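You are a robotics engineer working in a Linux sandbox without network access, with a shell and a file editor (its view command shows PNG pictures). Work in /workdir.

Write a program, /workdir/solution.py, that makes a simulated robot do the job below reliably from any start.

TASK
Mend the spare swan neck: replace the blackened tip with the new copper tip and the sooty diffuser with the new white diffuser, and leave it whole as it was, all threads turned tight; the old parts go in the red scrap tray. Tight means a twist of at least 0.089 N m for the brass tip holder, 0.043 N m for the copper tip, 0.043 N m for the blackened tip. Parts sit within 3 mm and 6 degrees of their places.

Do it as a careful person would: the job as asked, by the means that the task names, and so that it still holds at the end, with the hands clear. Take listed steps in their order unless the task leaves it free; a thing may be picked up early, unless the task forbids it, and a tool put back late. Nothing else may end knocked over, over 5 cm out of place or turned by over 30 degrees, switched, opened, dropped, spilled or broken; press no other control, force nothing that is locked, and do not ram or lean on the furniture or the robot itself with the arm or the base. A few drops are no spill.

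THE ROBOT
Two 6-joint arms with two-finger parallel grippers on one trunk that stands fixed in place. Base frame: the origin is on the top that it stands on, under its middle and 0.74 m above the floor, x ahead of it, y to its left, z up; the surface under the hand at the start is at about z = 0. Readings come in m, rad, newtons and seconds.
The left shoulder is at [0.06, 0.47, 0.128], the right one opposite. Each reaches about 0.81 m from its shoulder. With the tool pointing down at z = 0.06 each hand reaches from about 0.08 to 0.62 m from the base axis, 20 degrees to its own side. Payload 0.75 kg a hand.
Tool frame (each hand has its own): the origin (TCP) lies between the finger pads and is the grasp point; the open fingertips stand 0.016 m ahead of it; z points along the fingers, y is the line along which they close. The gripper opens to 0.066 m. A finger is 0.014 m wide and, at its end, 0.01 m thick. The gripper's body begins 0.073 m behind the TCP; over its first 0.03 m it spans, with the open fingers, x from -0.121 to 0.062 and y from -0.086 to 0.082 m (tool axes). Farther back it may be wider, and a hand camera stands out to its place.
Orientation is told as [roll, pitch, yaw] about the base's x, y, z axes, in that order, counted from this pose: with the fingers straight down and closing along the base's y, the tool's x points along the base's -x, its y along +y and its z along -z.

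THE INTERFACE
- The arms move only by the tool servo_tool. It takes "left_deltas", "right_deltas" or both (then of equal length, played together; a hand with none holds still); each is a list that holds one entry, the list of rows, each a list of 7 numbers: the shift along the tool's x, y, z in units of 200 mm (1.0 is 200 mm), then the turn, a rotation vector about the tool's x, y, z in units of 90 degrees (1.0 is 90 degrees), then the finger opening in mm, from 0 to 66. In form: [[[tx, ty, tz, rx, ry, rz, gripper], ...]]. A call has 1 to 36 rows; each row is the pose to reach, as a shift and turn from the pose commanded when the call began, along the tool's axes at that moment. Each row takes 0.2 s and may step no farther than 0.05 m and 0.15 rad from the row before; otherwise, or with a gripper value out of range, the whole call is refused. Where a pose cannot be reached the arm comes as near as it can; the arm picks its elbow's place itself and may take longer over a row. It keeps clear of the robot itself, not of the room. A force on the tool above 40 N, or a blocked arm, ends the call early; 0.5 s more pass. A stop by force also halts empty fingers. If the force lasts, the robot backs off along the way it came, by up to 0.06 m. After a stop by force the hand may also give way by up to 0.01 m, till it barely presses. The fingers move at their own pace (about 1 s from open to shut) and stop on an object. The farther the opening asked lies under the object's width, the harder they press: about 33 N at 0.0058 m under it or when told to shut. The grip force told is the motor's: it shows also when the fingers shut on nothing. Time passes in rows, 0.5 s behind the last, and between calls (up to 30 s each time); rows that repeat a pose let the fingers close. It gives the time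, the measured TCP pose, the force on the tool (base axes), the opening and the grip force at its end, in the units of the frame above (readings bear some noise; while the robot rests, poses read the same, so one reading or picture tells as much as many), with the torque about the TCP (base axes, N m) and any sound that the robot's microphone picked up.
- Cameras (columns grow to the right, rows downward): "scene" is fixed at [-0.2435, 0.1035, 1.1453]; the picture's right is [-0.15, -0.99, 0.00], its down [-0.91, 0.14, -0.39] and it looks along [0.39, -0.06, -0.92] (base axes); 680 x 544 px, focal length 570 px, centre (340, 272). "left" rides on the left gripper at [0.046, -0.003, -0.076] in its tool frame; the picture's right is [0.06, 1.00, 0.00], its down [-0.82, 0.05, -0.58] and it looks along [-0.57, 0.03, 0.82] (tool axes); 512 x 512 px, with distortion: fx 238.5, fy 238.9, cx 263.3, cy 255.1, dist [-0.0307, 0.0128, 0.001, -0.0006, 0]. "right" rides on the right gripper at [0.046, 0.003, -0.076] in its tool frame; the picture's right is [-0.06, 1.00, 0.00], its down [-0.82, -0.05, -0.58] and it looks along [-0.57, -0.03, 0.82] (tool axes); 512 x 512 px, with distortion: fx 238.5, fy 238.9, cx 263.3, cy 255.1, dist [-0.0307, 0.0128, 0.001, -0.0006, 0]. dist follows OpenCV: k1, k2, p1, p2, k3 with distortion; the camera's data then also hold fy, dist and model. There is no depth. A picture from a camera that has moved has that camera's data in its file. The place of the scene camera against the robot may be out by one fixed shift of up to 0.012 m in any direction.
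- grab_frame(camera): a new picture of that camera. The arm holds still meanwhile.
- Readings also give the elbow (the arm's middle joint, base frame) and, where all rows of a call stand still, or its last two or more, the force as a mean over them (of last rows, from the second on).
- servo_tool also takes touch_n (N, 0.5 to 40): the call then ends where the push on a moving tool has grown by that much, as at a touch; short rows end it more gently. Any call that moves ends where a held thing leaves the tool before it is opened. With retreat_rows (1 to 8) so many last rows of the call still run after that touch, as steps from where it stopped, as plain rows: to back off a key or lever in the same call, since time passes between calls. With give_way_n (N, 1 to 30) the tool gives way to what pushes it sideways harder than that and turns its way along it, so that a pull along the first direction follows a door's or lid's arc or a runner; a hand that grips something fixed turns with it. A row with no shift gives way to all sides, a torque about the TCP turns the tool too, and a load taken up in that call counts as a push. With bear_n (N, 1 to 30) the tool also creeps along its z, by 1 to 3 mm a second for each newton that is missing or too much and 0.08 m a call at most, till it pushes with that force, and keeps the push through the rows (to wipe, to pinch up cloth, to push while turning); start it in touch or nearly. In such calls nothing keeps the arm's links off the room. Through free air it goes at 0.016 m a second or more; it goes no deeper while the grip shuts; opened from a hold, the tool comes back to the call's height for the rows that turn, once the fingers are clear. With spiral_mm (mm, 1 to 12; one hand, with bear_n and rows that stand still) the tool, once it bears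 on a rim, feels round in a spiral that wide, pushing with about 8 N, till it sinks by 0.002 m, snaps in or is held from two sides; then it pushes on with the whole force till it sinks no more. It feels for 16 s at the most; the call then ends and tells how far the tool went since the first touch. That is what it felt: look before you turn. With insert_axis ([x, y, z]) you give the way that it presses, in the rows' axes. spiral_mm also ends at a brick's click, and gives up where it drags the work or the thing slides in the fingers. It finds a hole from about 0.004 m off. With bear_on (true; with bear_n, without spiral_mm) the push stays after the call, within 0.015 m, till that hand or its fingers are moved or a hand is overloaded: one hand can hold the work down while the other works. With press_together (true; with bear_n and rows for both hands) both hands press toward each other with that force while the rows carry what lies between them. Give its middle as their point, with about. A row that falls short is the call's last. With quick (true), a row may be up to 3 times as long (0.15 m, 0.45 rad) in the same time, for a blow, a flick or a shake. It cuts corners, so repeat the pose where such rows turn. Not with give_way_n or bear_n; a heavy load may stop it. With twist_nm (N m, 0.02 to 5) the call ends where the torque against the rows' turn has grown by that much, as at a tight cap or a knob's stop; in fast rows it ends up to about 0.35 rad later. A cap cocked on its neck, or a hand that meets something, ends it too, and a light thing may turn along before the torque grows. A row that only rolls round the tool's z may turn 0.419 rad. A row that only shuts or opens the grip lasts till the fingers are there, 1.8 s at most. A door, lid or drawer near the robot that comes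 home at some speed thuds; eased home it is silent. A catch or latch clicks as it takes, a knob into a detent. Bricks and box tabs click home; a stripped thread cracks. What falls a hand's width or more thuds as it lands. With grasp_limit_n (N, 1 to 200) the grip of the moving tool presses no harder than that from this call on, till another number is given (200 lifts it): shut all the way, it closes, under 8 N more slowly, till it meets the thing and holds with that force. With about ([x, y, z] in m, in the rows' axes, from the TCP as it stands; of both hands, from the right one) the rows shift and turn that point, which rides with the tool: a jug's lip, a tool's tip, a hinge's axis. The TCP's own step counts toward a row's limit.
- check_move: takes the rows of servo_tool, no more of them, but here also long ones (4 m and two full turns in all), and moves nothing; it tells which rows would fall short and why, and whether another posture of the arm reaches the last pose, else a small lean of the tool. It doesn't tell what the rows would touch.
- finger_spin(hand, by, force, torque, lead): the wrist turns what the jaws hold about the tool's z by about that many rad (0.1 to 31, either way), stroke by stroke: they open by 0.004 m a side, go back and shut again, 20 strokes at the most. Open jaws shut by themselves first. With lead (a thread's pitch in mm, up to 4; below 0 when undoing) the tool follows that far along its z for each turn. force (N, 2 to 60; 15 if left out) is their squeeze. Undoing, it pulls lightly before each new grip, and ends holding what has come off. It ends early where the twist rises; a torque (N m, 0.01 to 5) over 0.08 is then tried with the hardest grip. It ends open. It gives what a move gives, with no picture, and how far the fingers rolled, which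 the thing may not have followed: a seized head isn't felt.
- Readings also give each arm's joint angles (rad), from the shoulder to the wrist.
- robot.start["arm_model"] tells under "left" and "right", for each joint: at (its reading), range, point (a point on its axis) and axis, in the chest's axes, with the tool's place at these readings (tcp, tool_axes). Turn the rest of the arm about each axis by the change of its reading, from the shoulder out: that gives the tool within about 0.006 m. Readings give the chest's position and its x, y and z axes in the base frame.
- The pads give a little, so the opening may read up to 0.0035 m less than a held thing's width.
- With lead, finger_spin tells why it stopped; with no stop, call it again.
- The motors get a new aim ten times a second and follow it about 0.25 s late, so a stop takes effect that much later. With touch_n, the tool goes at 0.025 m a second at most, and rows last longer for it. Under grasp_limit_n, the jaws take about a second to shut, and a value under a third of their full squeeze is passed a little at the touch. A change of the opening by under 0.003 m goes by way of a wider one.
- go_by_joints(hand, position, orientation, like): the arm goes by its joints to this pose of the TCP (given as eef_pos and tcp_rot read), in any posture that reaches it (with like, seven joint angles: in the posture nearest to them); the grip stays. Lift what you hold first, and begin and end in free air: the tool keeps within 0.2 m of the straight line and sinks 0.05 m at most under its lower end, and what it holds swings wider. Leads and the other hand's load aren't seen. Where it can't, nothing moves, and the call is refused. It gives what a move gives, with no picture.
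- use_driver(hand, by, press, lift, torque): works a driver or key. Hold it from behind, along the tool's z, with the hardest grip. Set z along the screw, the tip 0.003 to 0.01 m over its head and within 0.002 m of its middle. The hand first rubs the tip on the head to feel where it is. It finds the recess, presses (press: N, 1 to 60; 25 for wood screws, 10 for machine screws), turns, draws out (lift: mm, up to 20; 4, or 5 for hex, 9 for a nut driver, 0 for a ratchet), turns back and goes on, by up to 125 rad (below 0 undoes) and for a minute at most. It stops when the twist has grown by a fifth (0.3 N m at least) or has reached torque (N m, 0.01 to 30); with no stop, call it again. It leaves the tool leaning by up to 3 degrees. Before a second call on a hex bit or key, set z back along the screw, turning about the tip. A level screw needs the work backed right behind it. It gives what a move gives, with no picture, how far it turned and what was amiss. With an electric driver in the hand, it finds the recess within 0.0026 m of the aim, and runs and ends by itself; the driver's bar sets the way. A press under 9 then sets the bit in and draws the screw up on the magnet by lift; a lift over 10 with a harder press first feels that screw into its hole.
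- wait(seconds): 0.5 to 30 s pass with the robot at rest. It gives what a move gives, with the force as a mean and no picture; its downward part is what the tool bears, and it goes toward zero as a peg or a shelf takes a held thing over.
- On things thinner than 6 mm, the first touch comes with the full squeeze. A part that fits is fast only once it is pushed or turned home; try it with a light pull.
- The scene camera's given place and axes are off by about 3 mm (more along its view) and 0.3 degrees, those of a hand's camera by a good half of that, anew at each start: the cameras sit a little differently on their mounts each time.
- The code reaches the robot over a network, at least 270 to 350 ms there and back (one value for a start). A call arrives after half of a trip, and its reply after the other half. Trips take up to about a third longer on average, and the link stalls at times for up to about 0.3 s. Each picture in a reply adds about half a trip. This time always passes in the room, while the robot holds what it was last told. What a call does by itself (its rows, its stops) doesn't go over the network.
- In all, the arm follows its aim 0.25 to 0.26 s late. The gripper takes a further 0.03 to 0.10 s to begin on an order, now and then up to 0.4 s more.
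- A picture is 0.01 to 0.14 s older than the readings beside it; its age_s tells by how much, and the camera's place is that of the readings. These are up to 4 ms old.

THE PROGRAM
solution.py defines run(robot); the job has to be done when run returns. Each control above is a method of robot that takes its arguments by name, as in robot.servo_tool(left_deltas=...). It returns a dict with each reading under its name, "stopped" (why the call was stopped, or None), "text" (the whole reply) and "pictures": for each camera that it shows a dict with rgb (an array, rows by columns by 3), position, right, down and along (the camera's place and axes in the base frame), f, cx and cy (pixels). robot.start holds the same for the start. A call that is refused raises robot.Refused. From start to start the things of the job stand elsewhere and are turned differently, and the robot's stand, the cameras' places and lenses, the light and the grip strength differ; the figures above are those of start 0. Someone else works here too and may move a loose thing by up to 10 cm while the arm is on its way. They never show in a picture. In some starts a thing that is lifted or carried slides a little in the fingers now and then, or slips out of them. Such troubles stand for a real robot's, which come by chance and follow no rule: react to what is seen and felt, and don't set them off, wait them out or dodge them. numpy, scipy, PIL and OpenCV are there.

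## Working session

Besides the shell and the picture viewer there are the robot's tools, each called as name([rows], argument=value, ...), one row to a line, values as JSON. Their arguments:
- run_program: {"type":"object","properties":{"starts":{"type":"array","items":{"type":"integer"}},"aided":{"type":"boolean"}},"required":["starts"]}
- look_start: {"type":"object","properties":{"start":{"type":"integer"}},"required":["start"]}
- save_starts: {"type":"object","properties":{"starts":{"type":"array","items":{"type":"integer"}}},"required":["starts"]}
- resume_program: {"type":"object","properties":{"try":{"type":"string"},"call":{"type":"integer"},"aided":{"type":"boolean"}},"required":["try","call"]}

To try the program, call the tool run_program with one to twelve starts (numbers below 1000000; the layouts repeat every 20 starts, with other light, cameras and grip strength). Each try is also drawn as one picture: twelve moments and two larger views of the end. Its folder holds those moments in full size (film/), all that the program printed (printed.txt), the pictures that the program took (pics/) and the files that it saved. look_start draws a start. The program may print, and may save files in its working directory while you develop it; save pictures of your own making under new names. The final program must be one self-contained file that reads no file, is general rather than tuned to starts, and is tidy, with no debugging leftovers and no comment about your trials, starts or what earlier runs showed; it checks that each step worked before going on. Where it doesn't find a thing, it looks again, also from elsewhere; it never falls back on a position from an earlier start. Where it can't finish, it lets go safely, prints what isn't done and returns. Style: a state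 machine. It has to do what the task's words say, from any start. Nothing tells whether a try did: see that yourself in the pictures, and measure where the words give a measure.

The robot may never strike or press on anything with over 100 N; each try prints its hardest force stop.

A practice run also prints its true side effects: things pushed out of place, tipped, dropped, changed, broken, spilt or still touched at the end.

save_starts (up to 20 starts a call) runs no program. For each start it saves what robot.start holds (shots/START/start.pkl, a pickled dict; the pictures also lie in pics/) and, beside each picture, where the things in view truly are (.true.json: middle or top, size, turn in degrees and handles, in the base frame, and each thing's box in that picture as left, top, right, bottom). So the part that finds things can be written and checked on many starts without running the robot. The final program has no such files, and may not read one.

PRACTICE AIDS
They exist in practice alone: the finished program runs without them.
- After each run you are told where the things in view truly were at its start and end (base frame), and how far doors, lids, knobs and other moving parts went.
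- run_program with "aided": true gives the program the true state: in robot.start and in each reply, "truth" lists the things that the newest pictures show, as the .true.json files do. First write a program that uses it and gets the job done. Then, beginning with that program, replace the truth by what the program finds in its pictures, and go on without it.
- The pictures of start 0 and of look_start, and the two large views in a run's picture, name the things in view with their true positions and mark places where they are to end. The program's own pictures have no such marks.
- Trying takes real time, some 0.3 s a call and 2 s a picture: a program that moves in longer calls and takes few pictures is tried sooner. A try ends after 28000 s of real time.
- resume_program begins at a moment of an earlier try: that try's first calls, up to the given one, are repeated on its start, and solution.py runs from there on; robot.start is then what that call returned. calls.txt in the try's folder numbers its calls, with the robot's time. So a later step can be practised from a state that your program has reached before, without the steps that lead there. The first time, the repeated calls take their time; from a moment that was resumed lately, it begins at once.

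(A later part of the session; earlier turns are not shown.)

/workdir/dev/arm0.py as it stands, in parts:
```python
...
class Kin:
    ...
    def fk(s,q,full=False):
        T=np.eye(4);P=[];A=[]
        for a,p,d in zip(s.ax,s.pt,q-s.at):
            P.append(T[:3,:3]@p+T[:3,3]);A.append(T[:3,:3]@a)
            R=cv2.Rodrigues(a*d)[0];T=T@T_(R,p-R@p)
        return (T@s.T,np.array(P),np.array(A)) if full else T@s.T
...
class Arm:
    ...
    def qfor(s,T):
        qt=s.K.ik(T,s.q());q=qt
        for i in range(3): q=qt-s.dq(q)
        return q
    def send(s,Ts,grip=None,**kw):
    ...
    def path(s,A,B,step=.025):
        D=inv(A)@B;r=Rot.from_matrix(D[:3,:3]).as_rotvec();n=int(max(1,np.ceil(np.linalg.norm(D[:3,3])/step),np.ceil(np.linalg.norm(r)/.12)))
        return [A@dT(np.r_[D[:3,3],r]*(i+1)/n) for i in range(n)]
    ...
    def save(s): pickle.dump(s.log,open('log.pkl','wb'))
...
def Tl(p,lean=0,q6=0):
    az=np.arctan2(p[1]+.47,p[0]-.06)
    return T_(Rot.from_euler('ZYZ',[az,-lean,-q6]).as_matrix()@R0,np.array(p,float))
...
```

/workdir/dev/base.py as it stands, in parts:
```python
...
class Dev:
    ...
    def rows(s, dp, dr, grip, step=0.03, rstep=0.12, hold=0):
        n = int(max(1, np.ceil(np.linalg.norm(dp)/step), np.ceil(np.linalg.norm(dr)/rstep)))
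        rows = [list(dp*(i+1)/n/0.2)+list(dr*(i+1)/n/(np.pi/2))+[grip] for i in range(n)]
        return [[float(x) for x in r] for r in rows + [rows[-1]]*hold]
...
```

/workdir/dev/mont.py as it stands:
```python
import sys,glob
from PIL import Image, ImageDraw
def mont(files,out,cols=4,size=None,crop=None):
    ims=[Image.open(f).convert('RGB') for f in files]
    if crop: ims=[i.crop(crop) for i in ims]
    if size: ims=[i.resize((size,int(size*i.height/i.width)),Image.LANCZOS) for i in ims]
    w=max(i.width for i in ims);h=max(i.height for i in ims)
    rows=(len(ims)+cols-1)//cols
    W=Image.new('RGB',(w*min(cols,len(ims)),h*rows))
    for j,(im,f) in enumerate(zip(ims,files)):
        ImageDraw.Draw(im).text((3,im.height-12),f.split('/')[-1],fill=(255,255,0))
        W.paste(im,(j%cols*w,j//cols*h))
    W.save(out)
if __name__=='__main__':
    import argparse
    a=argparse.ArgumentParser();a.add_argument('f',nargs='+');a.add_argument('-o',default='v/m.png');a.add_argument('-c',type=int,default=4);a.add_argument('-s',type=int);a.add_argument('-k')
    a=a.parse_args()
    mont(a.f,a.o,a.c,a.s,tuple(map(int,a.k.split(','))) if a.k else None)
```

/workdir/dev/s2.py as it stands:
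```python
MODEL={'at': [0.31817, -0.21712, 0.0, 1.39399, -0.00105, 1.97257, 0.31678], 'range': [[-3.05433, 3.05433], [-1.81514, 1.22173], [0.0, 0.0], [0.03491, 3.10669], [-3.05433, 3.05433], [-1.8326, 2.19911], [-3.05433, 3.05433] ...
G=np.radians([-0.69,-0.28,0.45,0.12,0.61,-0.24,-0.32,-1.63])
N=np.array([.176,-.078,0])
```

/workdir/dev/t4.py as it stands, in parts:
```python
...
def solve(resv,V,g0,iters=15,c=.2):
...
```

run_program(starts=[0,1,2,3,4,5])

```text
start 0: the program ran to its end; ended at 131 s after 96 calls; force stops 0; side effects: none; picture: runs/018_start0/film.png
truly, at the start (base frame, m): swan neck holder middle [0.193, -0.061, 0.075], turned -75.0 degrees; white diffuser middle [0.162, -0.232, 0.028], turned -92.0 degrees; copper tip middle [0.055, -0.324, 0.015], turned 25.0 degrees; nickel gas shroud middle [0.2, -0.087, 0.154], turned -75.0 degrees; red scrap tray top [0.135, 0.139, 0.004], turned -98.0 degrees; spares board middle [0.162, -0.26, 0.013], turned -92.0 degrees
truly, at the end (base frame, m): swan neck holder middle [0.193, -0.061, 0.075], turned -75.0 degrees; white diffuser middle [0.162, -0.232, 0.028], turned -92.0 degrees; copper tip middle [0.055, -0.324, 0.015], turned 25.0 degrees; nickel gas shroud middle [0.2, -0.087, 0.154], turned -75.0 degrees; red scrap tray top [0.135, 0.139, 0.004], turned -98.0 degrees; spares board middle [0.162, -0.26, 0.013], turned -92.0 degrees

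start 1: the program ran to its end; ended at 137 s after 96 calls; force stops 0; side effects: none; picture: runs/018_start1/film.png
truly, at the start (base frame, m): swan neck holder middle [0.153, -0.068, 0.075], turned -55.0 degrees; white diffuser middle [0.149, -0.249, 0.028], turned -88.0 degrees; copper tip middle [0.062, -0.344, 0.015], turned -33.0 degrees; nickel gas shroud middle [0.168, -0.09, 0.154], turned -55.0 degrees; blackened tip middle [0.168, -0.09, 0.179], turned -55.0 degrees; red scrap tray top [0.163, 0.141, 0.004], turned -93.0 degrees; spares board middle [0.15, -0.277, 0.013], turned -88.0 degrees
truly, at the end (base frame, m): swan neck holder middle [0.153, -0.068, 0.075], turned -55.0 degrees; white diffuser middle [0.149, -0.249, 0.028], turned -88.0 degrees; copper tip middle [0.062, -0.344, 0.015], turned -33.0 degrees; nickel gas shroud middle [0.168, -0.09, 0.154], turned -55.0 degrees; blackened tip middle [0.168, -0.09, 0.179], turned -55.0 degrees; red scrap tray top [0.163, 0.141, 0.004], turned -93.0 degrees; spares board middle [0.15, -0.277, 0.013], turned -88.0 degrees

start 2: the program ran to its end; ended at 138 s after 96 calls; force stops 0; side effects: none; picture: runs/018_start2/film.png
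truly, at the start (base frame, m): swan neck holder middle [0.197, -0.062, 0.075], turned -143.0 degrees; white diffuser middle [0.168, -0.227, 0.028], turned -92.0 degrees; copper tip middle [0.087, -0.198, 0.015], turned -148.0 degrees; nickel gas shroud middle [0.176, -0.078, 0.154], turned -143.0 degrees; blackened tip middle [0.176, -0.078, 0.179], turned -143.0 degrees; red scrap tray top [0.137, 0.149, 0.004], turned -69.0 degrees; spares board middle [0.167, -0.255, 0.013], turned -92.0 degrees; neck leaflet middle [0.449, -0.071, 0.133], turned -101.0 degrees
truly, at the end (base frame, m): swan neck holder middle [0.197, -0.062, 0.075], turned -143.0 degrees; white diffuser middle [0.168, -0.227, 0.028], turned -92.0 degrees; copper tip middle [0.087, -0.198, 0.015], turned -148.0 degrees; nickel gas shroud middle [0.176, -0.078, 0.154], turned -143.0 degrees; blackened tip middle [0.176, -0.078, 0.179], turned -143.0 degrees; red scrap tray top [0.137, 0.149, 0.004], turned -69.0 degrees; spares board middle [0.167, -0.255, 0.013], turned -92.0 degrees

start 3: the program ran to its end; ended at 135 s after 96 calls; force stops 0; side effects: none; picture: runs/018_start3/film.png
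truly, at the start (base frame, m): swan neck holder middle [0.18, -0.064, 0.075], turned -144.0 degrees; white diffuser middle [0.109, -0.234, 0.028], turned -106.0 degrees; copper tip middle [0.13, -0.366, 0.015], turned -117.0 degrees; nickel gas shroud middle [0.159, -0.079, 0.154], turned -144.0 degrees; blackened tip middle [0.159, -0.079, 0.179], turned -144.0 degrees; red scrap tray top [0.157, 0.155, 0.004], turned -104.0 degrees; spares board middle [0.101, -0.261, 0.013], turned -106.0 degrees; neck leaflet middle [0.447, -0.086, 0.133], turned -91.0 degrees
truly, at the end (base frame, m): swan neck holder middle [0.18, -0.064, 0.075], turned -144.0 degrees; white diffuser middle [0.109, -0.234, 0.028], turned -106.0 degrees; copper tip middle [0.13, -0.366, 0.015], turned -117.0 degrees; nickel gas shroud middle [0.159, -0.079, 0.154], turned -144.0 degrees; blackened tip middle [0.159, -0.079, 0.179], turned -144.0 degrees; red scrap tray top [0.157, 0.155, 0.004], turned -104.0 degrees; neck leaflet middle [0.447, -0.086, 0.133], turned -91.0 degrees

start 4: the program ran to its end; ended at 139 s after 96 calls; force stops 0; side effects: none; picture: runs/018_start4/film.png
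truly, at the start (base frame, m): swan neck holder middle [0.226, -0.046, 0.075], turned -75.0 degrees; white diffuser middle [0.145, -0.201, 0.028], turned -109.0 degrees; copper tip middle [0.038, -0.262, 0.015], turned -25.0 degrees; nickel gas shroud middle [0.233, -0.072, 0.154], turned -75.0 degrees; blackened tip middle [0.233, -0.072, 0.179], turned -75.0 degrees; red scrap tray top [0.126, 0.138, 0.004], turned -86.0 degrees; neck leaflet middle [0.45, -0.092, 0.133], turned -86.0 degrees; spares board middle [0.135, -0.227, 0.013], turned -109.0 degrees
truly, at the end (base frame, m): swan neck holder middle [0.226, -0.046, 0.075], turned -75.0 degrees; white diffuser middle [0.145, -0.201, 0.028], turned -109.0 degrees; copper tip middle [0.038, -0.262, 0.015], turned -25.0 degrees; nickel gas shroud middle [0.233, -0.072, 0.154], turned -75.0 degrees; red scrap tray top [0.126, 0.138, 0.004], turned -86.0 degrees; neck leaflet middle [0.45, -0.092, 0.133], turned -86.0 degrees

start 5: the program ran to its end; ended at 136 s after 96 calls; force stops 0; side effects: none; picture: runs/018_start5/film.png
truly, at the start (base frame, m): swan neck holder middle [0.22, -0.056, 0.075], turned -85.0 degrees; white diffuser middle [0.143, -0.214, 0.028], turned -107.0 degrees; copper tip middle [0.127, -0.135, 0.015], turned 86.0 degrees; nickel gas shroud middle [0.222, -0.082, 0.154], turned -85.0 degrees; blackened tip middle [0.222, -0.082, 0.179], turned -85.0 degrees; red scrap tray top [0.153, 0.133, 0.004], turned -71.0 degrees; neck leaflet middle [0.422, -0.091, 0.133], turned -97.0 degrees; spares board middle [0.134, -0.241, 0.013], turned -107.0 degrees
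truly, at the end (base frame, m): swan neck holder middle [0.22, -0.056, 0.075], turned -85.0 degrees; white diffuser middle [0.143, -0.214, 0.028], turned -107.0 degrees; copper tip middle [0.127, -0.135, 0.015], turned 86.0 degrees; nickel gas shroud middle [0.222, -0.082, 0.154], turned -85.0 degrees; blackened tip middle [0.222, -0.082, 0.179], turned -85.0 degrees; red scrap tray top [0.153, 0.133, 0.004], turned -71.0 degrees; neck leaflet middle [0.422, -0.091, 0.133], turned -97.0 degrees
```

```bash
cd /workdir; cat > dev/plot.py <<'EOF'
import numpy as np,cv2
def panel(series,W=260,H=220,title='',xl=None,yl=None):
    im=np.full((H,W,3),255,np.uint8)
    X=np.concatenate([s[0] for s in series]);Y=np.concatenate([s[1] for s in series])
    xl=xl or (X.min(),X.max()+1e-9);yl=yl or (Y.min(),Y.max()+1e-9)
    f=lambda x,y:(int(10+(x-xl[0])/(xl[1]-xl[0])*(W-20)),int(H-10-(y-yl[0])/(yl[1]-yl[0])*(H-30)))
    cv2.line(im,f(xl[0],0),f(xl[1],0),(200,200,200));cv2.line(im,f(0,yl[0]),f(0,yl[1]),(200,200,200))
    for k,s in enumerate(series):
        c=[(200,0,0),(0,0,220),(0,150,0),(0,0,0),(180,0,180),(0,150,200)][k%6];p=[f(x,y) for x,y in zip(s[0],s[1])]
        for i,q in enumerate(p):
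            cv2.circle(im,q,2,c,-1)
            if i and (len(s)<3 or s[2]): cv2.line(im,p[i-1],q,c)
    cv2.putText(im,title+' y[%.3g,%.3g]'%tuple(yl),(5,12),0,.4,(0,0,0));return im
def grid(ims,c,out): cv2.imwrite(out,np.vstack([np.hstack(ims[i:i+c]) for i in range(0,len(ims),c)]))
EOF
cat > /tmp/p.py <<'EOF'
import sys;sys.path.insert(0,'dev')
from plot import *
ims=[]
for s in range(6):
    D=np.load(f'runs/018_start{s}/D.npy');c=D[:,:6]*1000;q=D[:,6:12]*1000
    for j in range(6):
        L=[15,45,30,15,18,18][j]
        ims.append(panel([(c[:48,j],q[:48,j]),(c[48:,j],q[48:,j],0)],title=f's{s} j{j+1}',xl=(-L,L),yl=(-L,L)))
    print(D[-6:,12:].std(0).round(3),D[:48,12:].std(0).round(3))
grid(ims,6,'v/m.png')
EOF
python3 /tmp/p.py
```

```text
[0.779 0.443 0.754 0.021 0.017 0.014] [1.012 0.557 1.232 0.029 0.059 0.022]
[0.927 0.471 0.553 0.024 0.024 0.015] [1.184 0.437 1.282 0.031 0.06  0.023]
[1.086 0.329 0.427 0.026 0.018 0.015] [1.273 0.511 0.892 0.029 0.089 0.021]
[0.58  0.502 0.508 0.025 0.032 0.016] [1.193 0.547 1.08  0.029 0.066 0.021]
[0.544 0.479 0.437 0.024 0.023 0.013] [0.945 0.567 1.261 0.026 0.077 0.021]
[0.443 0.38  0.478 0.018 0.017 0.009] [1.105 0.623 1.274 0.029 0.067 0.02 ]
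```

View /workdir/v/m.png

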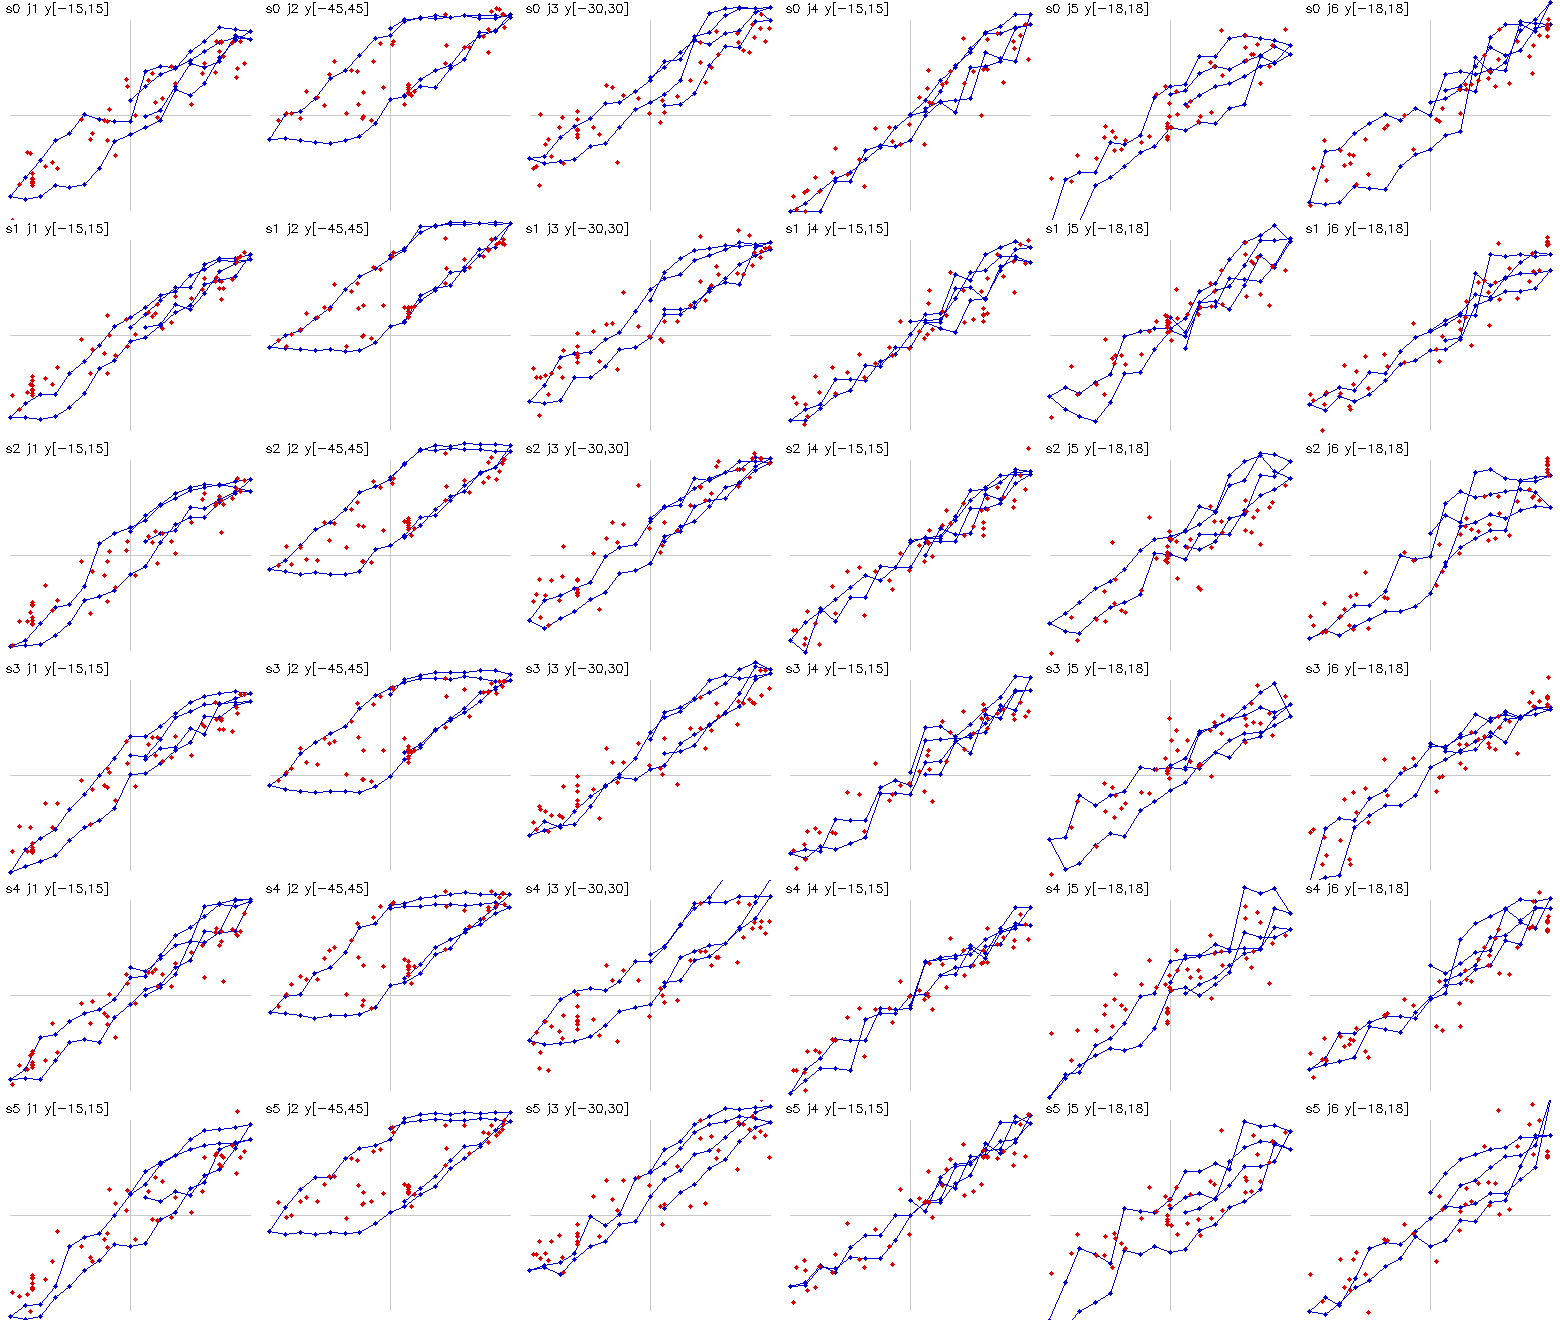

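```bash
cd /workdir; cat > /tmp/p.py <<'EOF'
import numpy as np
np.set_printoptions(precision=1,suppress=True,linewidth=200)
from scipy.optimize import least_squares
for s in range(6):
    D=np.load(f'runs/018_start{s}/D.npy');c=D[:,:6]*1000;q=D[:,6:12]*1000
    if s<3: print((q-c)[-7:].T)
    out=[]
    for j in range(6):
        def res(x):
            p=np.clip(q[:87,j],c[1:88,j]+x[0]-x[1]/2,c[1:88,j]+x[0]+x[1]/2);return q[1:88,j]-p
        r=least_squares(res,[(q-c)[:,j].mean(),[5,36,12,3,6,6][j]]);e=r.fun
        out.append('mid %.1f w %.1f sd %.1f/%.1f'%(*r.x,e[:47].std(),e[47:].std()))
    print(s,' | '.join(out))
EOF
python3 /tmp/p.py
```

```text
[[ 3.   2.2  2.   1.7  1.5  1.3  1.1]
 [ 3.2  3.4  5.   5.   6.1  6.8  7.3]
 [19.4 16.8 13.5 13.2 11.9 11.2 11.2]
 [-2.  -2.1 -2.1 -2.1 -2.1 -2.1 -2.1]
 [-1.3 -1.8 -2.1 -3.8 -3.7 -3.7 -4.2]
 [-2.7 -1.5 -0.7 -1.1 -1.2 -0.4 -0.6]]
0 mid 0.1 w 6.0 sd 1.4/2.2 | mid 19.7 w 35.3 sd 2.2/3.7 | mid 6.8 w 14.2 sd 3.0/4.4 | mid -0.6 w 3.8 sd 1.7/2.3 | mid -0.1 w 7.9 sd 2.1/2.6 | mid 0.7 w 6.1 sd 3.1/3.0
[[ 5.7  5.   4.2  3.6  3.4  2.9  2.7]
 [ 1.   1.7  3.3  3.2  4.   5.7  6.2]
 [18.5 14.5 11.2 12.3 11.6  9.5  9.5]
 [-7.  -7.1 -6.1 -6.1 -6.1 -5.1 -5.1]
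 [ 1.9  2.3  3.9  0.9  0.9  3.2  2.8]
 [-0.4  0.9 -0.1 -0.7  0.1 -0.5 -0.7]]
1 mid -0.0 w 4.7 sd 0.9/1.7 | mid 20.5 w 33.5 sd 1.8/2.0 | mid 6.0 w 14.1 sd 2.3/3.7 | mid -0.3 w 3.7 sd 1.6/2.2 | mid 1.1 w 4.8 sd 2.1/2.9 | mid -0.3 w 5.7 sd 2.3/2.7
[[ 4.4  4.8  4.2  2.4  1.9  1.4  1.2]
 [ 6.   5.2  7.   8.   8.3  9.1 10.3]
 [10.3 10.1  7.3  5.4  6.4  5.9  5.2]
 [-5.1 -6.1 -6.1 -4.1 -4.1 -4.1 -4.1]
 [ 2.  -0.9  0.1  0.9 -0.3  0.3  0.8]
 [-0.4  0.2  0.6 -1.4 -1.9 -0.4 -0.6]]
2 mid -0.0 w 6.3 sd 1.3/1.5 | mid 20.1 w 33.8 sd 1.5/3.0 | mid 7.7 w 11.3 sd 1.8/4.3 | mid -0.3 w 3.2 sd 1.5/1.9 | mid -0.5 w 7.6 sd 1.8/3.1 | mid -0.3 w 7.4 sd 2.3/2.4
3 mid 0.5 w 5.2 sd 1.3/1.7 | mid 21.3 w 38.9 sd 1.5/1.9 | mid 6.8 w 12.2 sd 2.6/4.0 | mid -0.3 w 3.7 sd 1.7/2.1 | mid 0.3 w 7.4 sd 2.1/3.0 | mid 0.7 w 6.3 sd 1.9/3.2
4 mid 0.1 w 4.5 sd 1.2/1.9 | mid 21.3 w 38.8 sd 2.1/2.1 | mid 5.6 w 17.3 sd 2.6/4.0 | mid -0.5 w 4.2 sd 1.7/1.9 | mid 1.0 w 8.6 sd 2.4/3.3 | mid 0.6 w 5.7 sd 2.0/3.0
5 mid -0.6 w 5.7 sd 1.5/2.4 | mid 20.2 w 39.9 sd 2.1/2.3 | mid 7.4 w 14.3 sd 2.8/5.3 | mid 0.2 w 3.6 sd 1.6/2.2 | mid -0.4 w 9.0 sd 2.6/3.2 | mid -1.4 w 5.5 sd 2.6/4.3
```

```bash
cd /workdir; cat dev/arm0.py - > solution.py <<'EOF'
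def run(robot):
    a=Arm(robot,robot.start['arm_model']['right'],np.zeros(8));D=[]
    for r,z,lean in ((.3,.3,0),(.45,.28,0),(.55,.2,.4),(.6,.08,.4),(.5,.08,0),(.42,.17,0),(.33,.07,0),(.22,.07,0),(.16,.08,0),(.2,.2,0),(.3,.2,.6),(.4,.2,-.4)):
        az=-.15
        a.o=a.o;q0=a.qfor(Tl([.06+r*np.cos(az),-.47+r*np.sin(az),z],lean,0))
        try: a.jgo(q0-[0,.03,.02,0,0,0])
        except Exception as e: print(e);continue
        for k in range(6):
            sg=(-1)**k;b=sg*np.array([20,70,40,20,25,25])*1e-3*np.array([1,1,-1,1,1,1])
            a.send([a.K.fk(q0+b*f) for f in (.5,1,1,1,.7,.4,.2,.1,0,0)]);D.append(np.r_[q0,a.q()-q0,sg])
    np.save('D.npy',np.array(D));a.save()
EOF
```

```text
(no output)
```

run_program(starts=[0,4])

```text
start 0: the program ran to its end; ended at 219 s after 84 calls; force stops 4, the hardest at 78 N; side effects: none; picture: runs/019_start0/film.png
truly, at the start (base frame, m): swan neck holder middle [0.193, -0.061, 0.075], turned -75.0 degrees; white diffuser middle [0.162, -0.232, 0.028], turned -92.0 degrees; copper tip middle [0.055, -0.324, 0.015], turned 25.0 degrees; nickel gas shroud middle [0.2, -0.087, 0.154], turned -75.0 degrees; red scrap tray top [0.135, 0.139, 0.004], turned -98.0 degrees; spares board middle [0.162, -0.26, 0.013], turned -92.0 degrees
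truly, at the end (base frame, m): swan neck holder middle [0.193, -0.061, 0.075], turned -75.0 degrees; white diffuser middle [0.162, -0.232, 0.028], turned -92.0 degrees; copper tip middle [0.055, -0.324, 0.015], turned 25.0 degrees; nickel gas shroud middle [0.2, -0.087, 0.154], turned -75.0 degrees; red scrap tray top [0.135, 0.139, 0.004], turned -98.0 degrees; spares board middle [0.162, -0.26, 0.013], turned -92.0 degrees

start 4: the program ran to its end; ended at 226 s after 84 calls; force stops 4, the hardest at 51 N; side effects: none; picture: runs/019_start4/film.png
truly, at the start (base frame, m): swan neck holder middle [0.226, -0.046, 0.075], turned -75.0 degrees; white diffuser middle [0.145, -0.201, 0.028], turned -109.0 degrees; copper tip middle [0.038, -0.262, 0.015], turned -25.0 degrees; nickel gas shroud middle [0.233, -0.072, 0.154], turned -75.0 degrees; blackened tip middle [0.233, -0.072, 0.179], turned -75.0 degrees; red scrap tray top [0.126, 0.138, 0.004], turned -86.0 degrees; neck leaflet middle [0.45, -0.092, 0.133], turned -86.0 degrees; spares board middle [0.135, -0.227, 0.013], turned -109.0 degrees
truly, at the end (base frame, m): swan neck holder middle [0.226, -0.046, 0.075], turned -75.0 degrees; white diffuser middle [0.145, -0.201, 0.028], turned -109.0 degrees; copper tip middle [0.038, -0.262, 0.015], turned -25.0 degrees; nickel gas shroud middle [0.233, -0.072, 0.154], turned -75.0 degrees; red scrap tray top [0.126, 0.138, 0.004], turned -86.0 degrees
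```

```bash
cd /workdir; cat > /tmp/p.py <<'EOF'
exec(open('/workdir/dev/arm0.py').read());exec(open('/workdir/dev/s2.py').read())
K=Kin(MODEL);X=[];Y=[];W=[]
for s in (0,4):
    D=np.load(f'runs/019_start{s}/D.npy').reshape(-1,6,13)
    for d in D:
        e=d[:,6:12]*1000;mid=e.mean(0);w=abs(e[::2].mean(0)-e[1::2].mean(0))
        T,P,A=K.fk(d[0,:6],True);u=np.cross(A[1],[0,0,1]);l=[(P[2]-P[1])@u,(P[4]-P[2])@u,(T[:3,3]-P[4])@u]
        print(s,np.array(l)*1000,mid,w);X.append(l);Y.append(mid);W.append(w)
X=np.array(X);Y=np.array(Y);W=np.array(W)
for j,c in ((1,[0,1,2]),(2,[1,2]),(4,[2])):
    x=np.linalg.lstsq(X[:,c],Y[:,j],rcond=None)[0];print(j,x,(X[:,c]@x-Y[:,j]).std())
    M=np.c_[np.ones(len(X)),abs(X[:,c]@x)];y=np.linalg.lstsq(M,W[:,j],rcond=None)[0];print('  w',y.round(2).tolist(),(M@y-W[:,j]).std())
print(W.mean(0))
EOF
python3 /tmp/p.py
```

```text
0 [  7.5 292.6   0. ] [-0.6 14.   5.1 -1.   0.8  0.1] [ 5.9 33.4 24.3  4.2 10.6  4.8]
0 [165.4 284.7   0. ] [-0.9  8.9 -1.7  0.4  8.1  8.2] [ 7.4 18.2 22.   4.3 24.4 24.2]
0 [172.4 300.   77.8] [  -5.8  -64.  -121.4    4.7  564.3   -2.4] [ 7.2  1.6  7.4  3.4  2.6 12.2]
0 [229.7 292.7  77.8] [  -9.3 -338.5   30.4    4.7  710.3   -1.4] [ 4.9  0.2 13.7  4.7  4.2  5.7]
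0 [208.9 291.3   0. ] [ -14.  -226.1  -18.2    6.   242.8   -9.2] [4.8 9.6 0.7 3.9 3.4 5.8]
0 [122.7 297.5   0. ] [ 0.8 20.3  8.5  0.7 -1.1  0.6] [ 4.9 32.7 14.6  4.3  7.9  8. ]
0 [ 73.5 256.8   0. ] [-0.3 16.8  3.7 -0.   2.3 -1. ] [ 3.5 29.2 18.   4.8  9.1  1.8]
0 [-32.  252.3   0. ] [-1.9  8.6  8.2  0.2 -1.9 -2.3] [ 3.2 28.  20.2  4.4  9.2  2.8]
0 [-108.   268.3    0. ] [ 1.2  6.1  5.6 -0.6  1.3  1.4] [ 3.3 15.6 16.5  4.1 10.3  3.8]
0 [-99.3 299.5   0. ] [-0.8  6.7  6.5 -2.  -0.1 -2. ] [ 1.7 21.7 19.9  5.4 11.8  2.1]
0 [-108.6  296.   112.8] [ 1.8  8.7  5.  -3.2  5.   1.3] [ 5.7 21.9 15.3  0.6  4.1  6.1]
0 [178.  299.9 -77.8] [-0.3 22.9  6.1 -1.5 -1.   1.9] [ 4.9 38.2 17.8  3.6  7.6  4.7]
4 [  7.5 292.6  -0. ] [ 0.4 13.8  5.8 -0.8  1.1  1.4] [ 3.8 36.2 19.1  8.  10.2  4.5]
4 [165.4 284.7  -0. ] [-0.7  0.9  2.8  0.4  5.   2.6] [ 5.5 21.8 22.8  5.6 27.6  9.7]
4 [172.3 300.   77.8] [  -4.1  -62.  -131.7    2.8  587.1  -10.5] [ 4.2  1.1  9.1  6.6  0.2 10.2]
4 [229.7 292.7  77.8] [  -8.1 -348.2   21.     5.4  742.8  -20. ] [ 4.7  0.4 19.2  3.9  2.5 11.5]
4 [208.8 291.3  -0. ] [ -12.4 -229.6  -29.7    9.8  278.5  -28.4] [ 5.6 16.8  0.5  2.8  5.   6.4]
4 [122.6 297.5  -0. ] [ 1.7 21.3  4.8 -1.7  2.   2.3] [ 4.6 44.  23.9  6.6 15.8  3.8]
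4 [ 73.4 256.8  -0. ] [ 0.8 17.9  4.4  0.   0.3  0.6] [ 4.8 34.3 16.9  3.3  9.3  2.8]
4 [-32.1 252.3  -0. ] [-1.  10.8  6.5  0.  -1.   0.7] [ 4.  30.  16.4  4.9  8.3  2. ]
4 [-108.   268.3   -0. ] [-1.5  7.   3.7 -1.9  1.2 -1.6] [ 0.2 28.9 20.   6.  10.1  0.9]
4 [-99.3 299.5  -0. ] [-0.7  7.9  6.5 -0.1  0.2 -1. ] [ 5.3 31.1 20.4  4.4 13.   7. ]
4 [-108.6  296.   112.8] [-1.2  9.7  6.7  0.7  2.9 -2. ] [ 2.8 26.3 19.2  4.4 10.3  2.6]
4 [178.  299.9 -77.8] [ 0.1 25.3  4.6 -0.1 -0.1  1.9] [ 4.4 44.8 17.7  4.2  9.9  2.6]
1 [ -563.1    39.5 -1028.1] 78.80226069164766
  w [38.63, -0.21] 5.65197467654578
2 [ -11.8 -224.6] 36.0620681845233
  w [17.58, -0.12] 6.100894698815266
4 [3295.8] 207.7014406264265
  w [11.44, -0.02] 5.483186079000137
[ 4.5 23.6 16.5  4.5  9.5  6.1]
```

```bash
cd /workdir; cat > /tmp/p.py <<'EOF'
import numpy as np
np.set_printoptions(precision=2,suppress=True,linewidth=200)
for j,w in ((0,4.5),(3,4),(4,8),(5,5),(2,14)):
    R=[];R2=[]
    for s in range(6):
        D=np.load(f'runs/018_start{s}/D.npy');c=D[:,j]*1000;q=D[:,6+j]*1000
        sg=np.sign(np.diff(np.r_[0,c]));e=(q-c+sg*w/2);R.append(e[:48]-e[:48].mean());k=e[48:88]-e[48:88].mean();R2.append(k)
    R=np.array(R);R2=np.array(R2)
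    print(j,R.std().round(2),[round(float((R[:,k:]*R[:,:-k]).mean()/R.var()),2) for k in (1,2,3,5)],R2.std().round(2),[round(float((R2[:,k:]*R2[:,:-k]).mean()/R2.var()),2) for k in (1,2,3,5)])
# position dependence
for j in (0,3,4):
  for s in range(3):
    D=np.load(f'runs/018_start{s}/D.npy');c=D[:,j]*1000;q=D[:,6+j]*1000
    print(j,s,(q-c)[:8],(q-c)[32:40])
EOF
python3 /tmp/p.py; python3 dev/mont.py runs/019_start0/film/*.png -c 4 -s 400 -o v/m.png
```

```text
0 1.6 [0.48, 0.23, 0.08, -0.12] 2.4 [0.43, 0.2, 0.09, -0.11]
3 1.83 [0.33, 0.25, 0.28, 0.1] 2.23 [0.15, 0.05, -0.0, -0.17]
4 2.67 [0.45, 0.29, 0.2, 0.03] 4.08 [0.25, 0.11, 0.09, 0.1]
5 2.85 [0.48, 0.29, 0.15, -0.04] 3.46 [0.23, 0.14, -0.06, -0.1]
2 3.98 [0.6, 0.34, 0.27, 0.16] 5.36 [0.26, 0.07, 0.16, 0.04]
0 0 [-2.04 -3.02 -1.15  0.67 -1.85 -2.87 -0.62 -3.01] [-3.88 -4.59 -1.63 -4.49 -4.47 -2.24 -1.34 -1.89]
0 1 [-0.65 -2.11 -0.87 -3.45 -2.82 -1.19 -1.82 -3.11] [-2.33 -2.24 -2.   -2.89 -1.42 -2.59 -3.84 -2.35]
0 2 [ 0.33 -0.37 -1.69  0.02 -1.99 -2.41 -3.1  -5.05] [-3.71 -1.8  -0.79 -1.56 -3.44 -2.92 -3.49 -3.03]
3 0 [-0.79 -1.59 -3.29 -4.88  0.47 -2.27 -4.65  0.84] [-1.93 -1.8  -5.23 -0.02 -1.72 -2.87  0.61 -0.76]
3 1 [ 0.13 -2.75 -5.17 -2.02 -3.65 -1.09  0.4  -1.21] [ 0.11 -1.75  1.68 -0.03 -3.8  -0.49 -1.17 -3.58]
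3 2 [-1.9   0.44 -2.35 -4.04  0.19 -2.43 -0.12 -1.83] [ 0.13 -1.68 -3.46 -0.16 -1.97 -3.07 -1.76 -2.32]
4 0 [-0.32 -0.82 -1.36 -3.02 -4.03 -4.33 -5.8  -4.75] [-5.25 -5.93 -8.41 -7.68 -9.28 -2.48 -6.04 -6.45]
4 1 [-4.8   1.67 -0.39 -4.22 -1.84  1.6  -2.89 -0.31] [-2.63  0.76 -1.37  1.65 -0.75 -3.41 -2.59  0.26]
4 2 [-0.69 -3.45 -4.1  -2.   -3.49  1.63 -0.8  -0.22] [-3.04 -0.68 -2.8  -5.06 -2.88 -2.32 -3.41 -3.54]
```

```bash
cd /workdir; tail -1 runs/017_start2/calls.txt; cat > dev/arm1.py <<'EOF'
import numpy as np, pickle, time, os, cv2
from scipy.spatial.transform import Rotation as Rot
np.set_printoptions(precision=1,suppress=True,linewidth=200)
R0 = np.diag([-1., 1., -1.])
def rpy2R(rpy): return Rot.from_euler('xyz', rpy).as_matrix() @ R0
def T_(R,p):
    T=np.eye(4);T[:3,:3]=R;T[:3,3]=p;return T
def orth(M):
    u,_,v=np.linalg.svd(M);return u@v
def dT(x): return T_(Rot.from_rotvec(x[3:6]).as_matrix(),x[:3])
def toolT(o,h='right'): return T_(rpy2R(o[h+'_tcp_rot']),o[h+'_eef_pos'])
def qof(o,h='right'): return np.array(o[h+'_joint angles'])[[0,1,3,4,5,6]]
def dpose(A,B): return np.r_[(A[:3,3]-B[:3,3])*1000,np.degrees(Rot.from_matrix(A[:3,:3]@B[:3,:3].T).as_rotvec())]
inv=np.linalg.inv
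def Tl(p,lean=0,q6=0):
    az=np.arctan2(p[1]+.47,p[0]-.06)
    return T_(Rot.from_euler('ZYZ',[az,-lean,-q6]).as_matrix()@R0,np.array(p,float))
def flatq6(p,hexyaw,near):
    az=np.arctan2(p[1]+.47,p[0]-.06);q=az+np.pi/2-hexyaw;s=np.pi/3
    return q+np.round((near-q)/s)*s
class Kin:
    def __init__(s,m):
        k=[0,1,3,4,5,6]
        s.at=np.array(m['at'])[k];s.pt=np.array(m['point'])[k]+[0,0,.128];s.ax=np.array(m['axis'])[k];s.ax/=np.linalg.norm(s.ax,axis=1)[:,None]
        s.T=T_(orth(np.array(m['tool_axes']).T),np.array(m['tcp'])+[0,0,.128])
    def fk(s,q,full=False):
        T=np.eye(4);P=[];A=[]
        for a,p,d in zip(s.ax,s.pt,q-s.at):
            P.append(T[:3,:3]@p+T[:3,3]);A.append(T[:3,:3]@a)
            R=cv2.Rodrigues(a*d)[0];T=T@T_(R,p-R@p)
        return (T@s.T,np.array(P),np.array(A)) if full else T@s.T
    def ik(s,T,q):
        q=q.copy()
        for i in range(30):
            F,P,A=s.fk(q,True);J=np.r_[np.cross(A,F[:3,3]-P).T,A.T]
            e=np.r_[T[:3,3]-F[:3,3],Rot.from_matrix(T[:3,:3]@F[:3,:3].T).as_rotvec()];d=np.linalg.solve(J,e)
            q+=d/max(1,abs(d).max()/.4)
            if abs(d).max()<1e-6: break
        return q
class Arm:
    def __init__(s,robot,model,g):
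        s.r=robot;s.o=robot.start;s.K=Kin(model);s.g=g;s.log=[('start',{},robot.start)];s.o=s.o if 'right_width' in s.o else s.call('wait',seconds=.5);s.grip=0. if s.o['right_grip_force']>3 else min(66.,s.o['right_width']*1000//1)
        s.qc=None
    def call(s,name,**kw):
        o=getattr(s.r,name)(**kw)
        if 'right_eef_pos' in o: s.o=o
        s.log.append((name,kw,o));return o
    def q(s): return s.K.ik(toolT(s.o),qof(s.o))
    def dq(s,q):
        T,P,A=s.K.fk(q,True);g=s.g
        tau=np.cross(P[4]-P,[0,0,-1]);tau=(tau*A).sum(1)
        return g[:6]+np.r_[0,g[6]*tau[1],g[7]*tau[2],0,0,0]
    def sag(s,q):
        T,P,A=s.K.fk(q,True);u=np.cross(A[1],[0,0,1]);l=np.array([P[2]-P[1],P[4]-P[2],T[:3,3]-P[4]])@u
        e=np.array([0,l@[.063,.047,.018],l@[0,.021,.008],0,l[2]*.025,0])
        return e,np.array([.004,.018+.85*abs(e[1]),.015,.004,.008,.005])/2
    def true(s): q=s.q();return s.K.fk(q+s.dq(q))
    def qfor(s,T,q=None):
        qt=s.K.ik(T,s.q() if q is None else q);q=qt
        for i in range(3): q=qt-s.dq(q)
        return q
    def jump(s,q):
        qc=q-s.sag(q)[0];T=s.K.fk(qc)
        o=s.call('go_by_joints',hand='right',position=list(map(float,T[:3,3])),orientation=list(map(float,Rot.from_matrix(T[:3,:3]@R0.T).as_euler('xyz'))),like=list(map(float,np.insert(qc,2,0))));s.qc=None if o['stopped'] else qc;return o
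    def sync(s):
        if s.qc is None: s.jump(s.q())
    def send(s,qs,grip=None,**kw):
        if grip is not None: s.grip=grip
        s.sync()
        while qs:
            part,qs=qs[:36],qs[36:];rows=[];Ci=inv(s.K.fk(s.qc))
            for q in part:
                D=Ci@s.K.fk(q);rows.append([float(x) for x in np.r_[D[:3,3]/.2,Rot.from_matrix(D[:3,:3]).as_rotvec()/(np.pi/2),s.grip]])
            o=s.call('servo_tool',right_deltas=[rows],**kw);s.qc=part[-1]
            if o['stopped'] or 'bear_n' in kw: s.qc=None;break
        return o
    def still(s,n=2,grip=None,**kw):
        if grip is not None: s.grip=grip
        o=s.call('servo_tool',right_deltas=[[[0.]*6+[s.grip]]*n],**kw)
        if o['stopped'] or 'bear_n' in kw: s.qc=None
        return o
    def fingers(s,w,**kw): return s.still(2,w,**kw)
    def glide(s,T,step=.02,turn=.1,centre=True,start=None,**kw):
        s.sync();A=s.true() if start is None else start;r=Rot.from_matrix(A[:3,:3].T@T[:3,:3]).as_rotvec();d=T[:3,3]-A[:3,3]
        n=int(max(1,np.ceil(np.linalg.norm(d)/step),np.ceil(np.linalg.norm(r)/turn)));q=s.q();sg=np.zeros(6);out=[]
        for i in range(n):
            f=(i+1)/n;qn=s.qfor(T_(A[:3,:3]@Rot.from_rotvec(r*f).as_matrix(),A[:3,3]+d*f),q)
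            sg=np.clip(sg+(qn-q)/.002,-1,1);q=qn;e,h=s.sag(q);out.append(q-e+sg*h)
        return s.send(out+([out[-1]]*2+[q-e] if centre else []),**kw)
    def settle(s,T,tol=.6,n=6,step=.01):
        for i in range(n):
            s.glide(T,step);e=dpose(s.true(),T)
            if np.linalg.norm(e[:2])<tol and abs(e[2])<1.5*tol: break
        print('  settle',i+1,e)
    def up(s,dz,step=.01,**kw):
        T=s.true();T[2,3]+=dz;return s.glide(T,step,**kw)
    def roll(s,ang,rate=.3,dz=0,hold=0,**kw):
        s.sync();n=int(np.ceil(abs(ang)/rate));q=s.qc;B=s.K.fk(q);B[2,3]+=dz;d=s.K.ik(B,q)-q;d[5]+=ang
        return s.send([q+d*(i+1)/n for i in range(n)]+[q+d]*hold,**kw)
    def rollto(s,q6,**kw): return s.roll(q6-s.q()[5],**kw)
    def pic(s,cam='right'): return s.call('grab_frame',camera=cam)
    def show(s,tag=''):
        o=s.o;T=s.true();print(tag,len(s.log)-1,T[:3,3]*1000,np.degrees(Rot.from_matrix(T[:3,:3]@R0.T).as_euler('xyz')),'F',o['right_ft_force'],'Tz',o['right_wrist_torque'][2],'w',o['right_width'],(o['stopped'] or '')[:70],[l for l in o['text'].split('\n') if not l.startswith(('left','right_','chest','clock','stopped','taken'))] or '')
    def th(s,name):
        for n,kw,o in s.log[::-1]:
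            for t in o.get('truth',[]):
                if name in t['name']: return t
    def pos(s,name): t=s.th(name);return np.array(t.get('centre',t.get('top')),float)
    def yw(s,*names):
        s.pic();print('     ',[(t['name'][:5],t['centre'],t['yaw'],t['tilt']) for t in s.log[-1][2]['truth'] if any(n in t['name'] for n in names)])
    def steps(s,n,ang,*names):
        for k in range(n):
            s.roll(ang,rate=.02,hold=1);t=[s.o['right_wrist_torque'][2]]+[s.call('wait',seconds=.5)['right_wrist_torque'][2] for i in range(1)];print('   q6 %.1f'%np.degrees(s.q()[5]),t,s.o['right_width'],[l for l in s.log[-2][2]['text'].split('\n') if 'heard' in l],end='');s.yw(*names)
    def save(s): pickle.dump(s.log,open('log.pkl','wb'))
EOF
cat dev/arm1.py dev/s2.py - > solution.py <<'EOF'
def run(robot):
    a=Arm(robot,MODEL,G);a.fingers(30)
    n=N;q6=flatq6(n,np.radians(-155),2.45)
    a.jump(a.qfor(Tl([n[0],n[1],.24],0,0))+[0,0,0,0,0,q6])
    a.settle(Tl([n[0],n[1],.167],0,q6));a.fingers(0);a.show('grip')
    a.steps(5,-.06,'brass');a.roll(-4*np.pi/3+.3);a.show('r');a.yw('brass')
    for k in range(8):
        a.fingers(30);a.roll(4*np.pi/3,.4);a.fingers(0);a.show('grip');a.roll(-4*np.pi/3,dz=.0006);a.show('r');a.yw('brass')
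        if k>=3:
            T=a.true();a.up(.003,.001);a.show('pull');a.yw('brass');rise=a.true()[2,3]-T[2,3];print('rise',rise)
            if rise>.002: break
            a.glide(T)
    a.up(.02);a.yw('brass');a.rollto(0);a.yw('brass')
    a.save()
EOF
```

```text
133 231.8 s servo_tool
```

resume_program(try="017_start2", call=133, aided=true)

```text
start 2: the program ran to its end; ended at 342 s after 63 calls; force stops 0; side effects: tn holder is still touched; picture: runs/020_start2/film.png
truly, at the start (base frame, m): swan neck holder middle [0.197, -0.062, 0.075], turned -143.0 degrees; white diffuser middle [0.168, -0.227, 0.028], turned -92.0 degrees; copper tip middle [0.087, -0.198, 0.015], turned -148.0 degrees; nickel gas shroud middle [0.176, -0.078, 0.154], turned -143.0 degrees; blackened tip middle [0.176, -0.078, 0.179], turned -143.0 degrees; red scrap tray top [0.137, 0.149, 0.004], turned -69.0 degrees; spares board middle [0.167, -0.255, 0.013], turned -92.0 degrees; neck leaflet middle [0.449, -0.071, 0.133], turned -101.0 degrees
truly, at the end (base frame, m): swan neck holder middle [0.196, -0.064, 0.075], turned -142.0 degrees; white diffuser middle [0.168, -0.227, 0.028], turned -92.0 degrees; brass tip holder middle [0.176, -0.08, 0.184], turned -16.0 degrees; copper tip middle [0.087, -0.198, 0.015], turned -148.0 degrees; blackened tip middle [0.128, 0.136, 0.009], turned 175.0 degrees; sooty diffuser middle [0.176, -0.08, 0.136], turned -142.0 degrees; red scrap tray top [0.137, 0.149, 0.004], turned -69.0 degrees; spares board middle [0.167, -0.255, 0.013], turned -92.0 degrees; neck leaflet middle [0.449, -0.071, 0.133], turned -101.0 degrees; red scrap tray middle [0.137, 0.149, 0.014], turned -69.0 degrees
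ht joints allow a turn about the tool's z of: [0.524, -5.411]"]
r 30 [178.2 -79.3 170.2] [ -0.3   0.1 174.3] F [1.4, 2.0, -0.1] Tz -0.01 w 0.0136  ["right joints allow a turn about the tool's z of: [4.712, -1.222]"]
      [('brass', [0.176, -0.078, 0.159], -156.0, 0)]
grip 34 [176.6 -78.3 170.6] [  0.4   0.2 -64.8] F [0.1, 0.0, 1.0] Tz -0.02 w 0.0132  ["right joints allow a turn about the tool's z of: [0.524, -5.411]"]
r 35 [178.  -79.2 171.5] [ -0.4   0.1 174.2] F [2.4, 2.1, 2.1] Tz -0.05 w 0.0132  ["right joints allow a turn about the tool's z of: [4.712, -1.222]"]
      [('brass', [0.176, -0.078, 0.16], 85.0, 0)]
grip 39 [176.7 -78.5 171.6] [  0.3   0.2 -65. ] F [1.1, 0.8, 1.3] Tz 0.02 w 0.0139  ["right joints allow a turn about the tool's z of: [0.524, -5.411]"]
r 40 [177.7 -79.4 172.4] [ -0.3   0.1 174.3] F [1.6, 1.6, 1.8] Tz -0.03 w 0.0139  ["right joints allow a turn about the tool's z of: [4.712, -1.222]"]
      [('brass', [0.176, -0.078, 0.161], -35.0, 0)]
pull 42 [177.8 -80.1 172.5] [  0.    0.1 174.3] F [0.0, 1.3, -2.3] Tz -0.01 w 0.0139  ["right joints allow a turn about the tool's z of: [4.712, -1.222]"]
      [('brass', [0.176, -0.079, 0.161], -35.0, 0)]
rise 0.0001059148962117562
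grip 47 [176.6 -79.7 172.7] [  0.1   0.1 -65.7] F [0.5, 0.9, 0.1] Tz -0.01 w 0.0137  ["right joints allow a turn about the tool's z of: [0.524, -5.411]"]
r 48 [177.6 -80.1 173.6] [ -0.1   0.  173.8] F [-0.9, 0.1, -0.1] Tz -0.01 w 0.0137  ["right joints allow a turn about the tool's z of: [4.712, -1.222]"]
      [('brass', [0.176, -0.079, 0.162], -156.0, 0)]
pull 50 [177.4 -81.  173.6] [  0.3   0.1 173.8] F [1.4, 0.5, -0.9] Tz -0.02 w 0.0137  ["right joints allow a turn about the tool's z of: [4.712, -1.222]"]
      [('brass', [0.176, -0.08, 0.162], -156.0, 0)]
rise 7.104622167658503e-06
grip 55 [176.9 -81.2 174.4] [  0.1   0.  -66.2] F [0.0, -5.6, 0.9] Tz -0.02 w 0.0136  ["right joints allow a turn about the tool's z of: [0.524, -5.411]"]
r 56 [177.2 -81.2 175.3] [ -0.2   0.  173.3] F [-0.6, -0.9, 0.1] Tz 0.03 w 0.0136  ["right joints allow a turn about the tool's z of: [4.712, -1.222]"]
      [('brass', [0.176, -0.08, 0.163], 84.0, 0)]
pull 58 [177.2 -80.4 179.1] [ -0.3   0.1 173.3] F [0.5, 1.2, -0.4] Tz -0.02 w 0.0136  ["right joints allow a turn about the tool's z of: [4.712, -1.222]"]
      [('brass', [0.176, -0.079, 0.166], 84.0, 0)]
rise 0.0038085705676644543
      [('brass', [0.176, -0.079, 0.186], 84.0, 0)]
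      [('brass', [0.176, -0.08, 0.184], -16.0, 0)]
```

```bash
cd /workdir; cut -c1-220 runs/020_start2/printed.txt | head -14
```

```text
  settle 1 [ 0.5 -0.   0.1 -0.1  0.1 -0.2]
grip 4 [176.6 -78.1 167.3] [ -0.1  -0.2 -65.2] F [-0.2, -2.5, 1.0] Tz -0.03 w 0.0137  ["right joints allow a turn about the tool's z of: [0.524, -5.411]"]
   q6 135.7 [-0.14, -0.07] 0.0137 []      [('brass', [0.176, -0.078, 0.157], -152.0, 0)]
   q6 132.3 [-0.06, -0.02] 0.0137 []      [('brass', [0.176, -0.078, 0.157], -149.0, 0)]
   q6 128.7 [-0.06, -0.05] 0.0137 []      [('brass', [0.176, -0.078, 0.157], -145.0, 0)]
   q6 125.4 [-0.04, -0.07] 0.0137 []      [('brass', [0.176, -0.078, 0.157], -142.0, 0)]
   q6 121.6 [-0.05, -0.06] 0.0137 []      [('brass', [0.176, -0.078, 0.157], -138.0, 0)]
r 20 [177.9 -79.4 168.2] [  0.3   0.3 174.5] F [1.5, 0.6, 3.5] Tz -0.01 w 0.0137  ["right joints allow a turn about the tool's z of: [4.712, -1.222]"]
      [('brass', [0.176, -0.078, 0.158], 85.0, 0)]
grip 24 [176.1 -77.4 168.2] [  0.1   0.2 -64.8] F [-0.4, 0.3, 0.2] Tz 0.02 w 0.0139  ["right joints allow a turn about the tool's z of: [0.524, -5.411]"]
r 25 [178.8 -79.3 168.9] [ -0.1   0.3 174.1] F [2.2, 2.0, 0.4] Tz -0.03 w 0.0139  ["right joints allow a turn about the tool's z of: [4.712, -1.222]"]
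      [('brass', [0.176, -0.078, 0.159], -36.0, 0)]
grip 29 [176.6 -78.1 169.4] [  0.3   0.1 -64.9] F [-0.4, -2.9, -0.4] Tz -0.01 w 0.0136  ["right joints allow a turn about the tool's z of: [0.524, -5.411]"]
r 30 [178.2 -79.3 170.2] [ -0.3   0.1 174.3] F [1.4, 2.0, -0.1] Tz -0.01 w 0.0136  ["right joints allow a turn about the tool's z of: [4.712, -1.222]"]
```

```bash
cd /workdir; tail -1 runs/020_start2/calls.txt; sed -i "s/'stopped','taken'))/'stopped','taken','right joints'))/" dev/arm1.py; cat dev/arm1.py dev/s2.py - > solution.py <<'EOF'
def run(robot):
    a=Arm(robot,MODEL,G);a.rollto(-2.4);a.yw('brass','sooty')
    for off in (0,1,-1.5,2,-3):
        a.yw('brass','sooty');n=a.pos('sooty');h=a.pos('brass');T=a.true();d=T[:3,3]-h;print('OFF',off,'inhand',d*1000)
        p=n+d+[off/1000,0,0]
        a.settle(Tl([p[0],p[1],.163+d[2]+.003],0,-2.4));a.yw('brass','sooty')
        a.glide(Tl([p[0],p[1],.163+d[2]-.003],0,-2.4),.001,centre=False);a.show('down');a.yw('brass','sooty')
        for k in range(3):
            a.roll(1.6,.2,dz=-.0003);a.show('r');a.yw('brass','sooty')
        a.roll(-4.8,.2,dz=.0009);a.show('back');a.yw('brass','sooty');a.up(.012,.002);a.show('up')
    a.save()
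EOF
```

```text
196 341.5 s grab_frame
```

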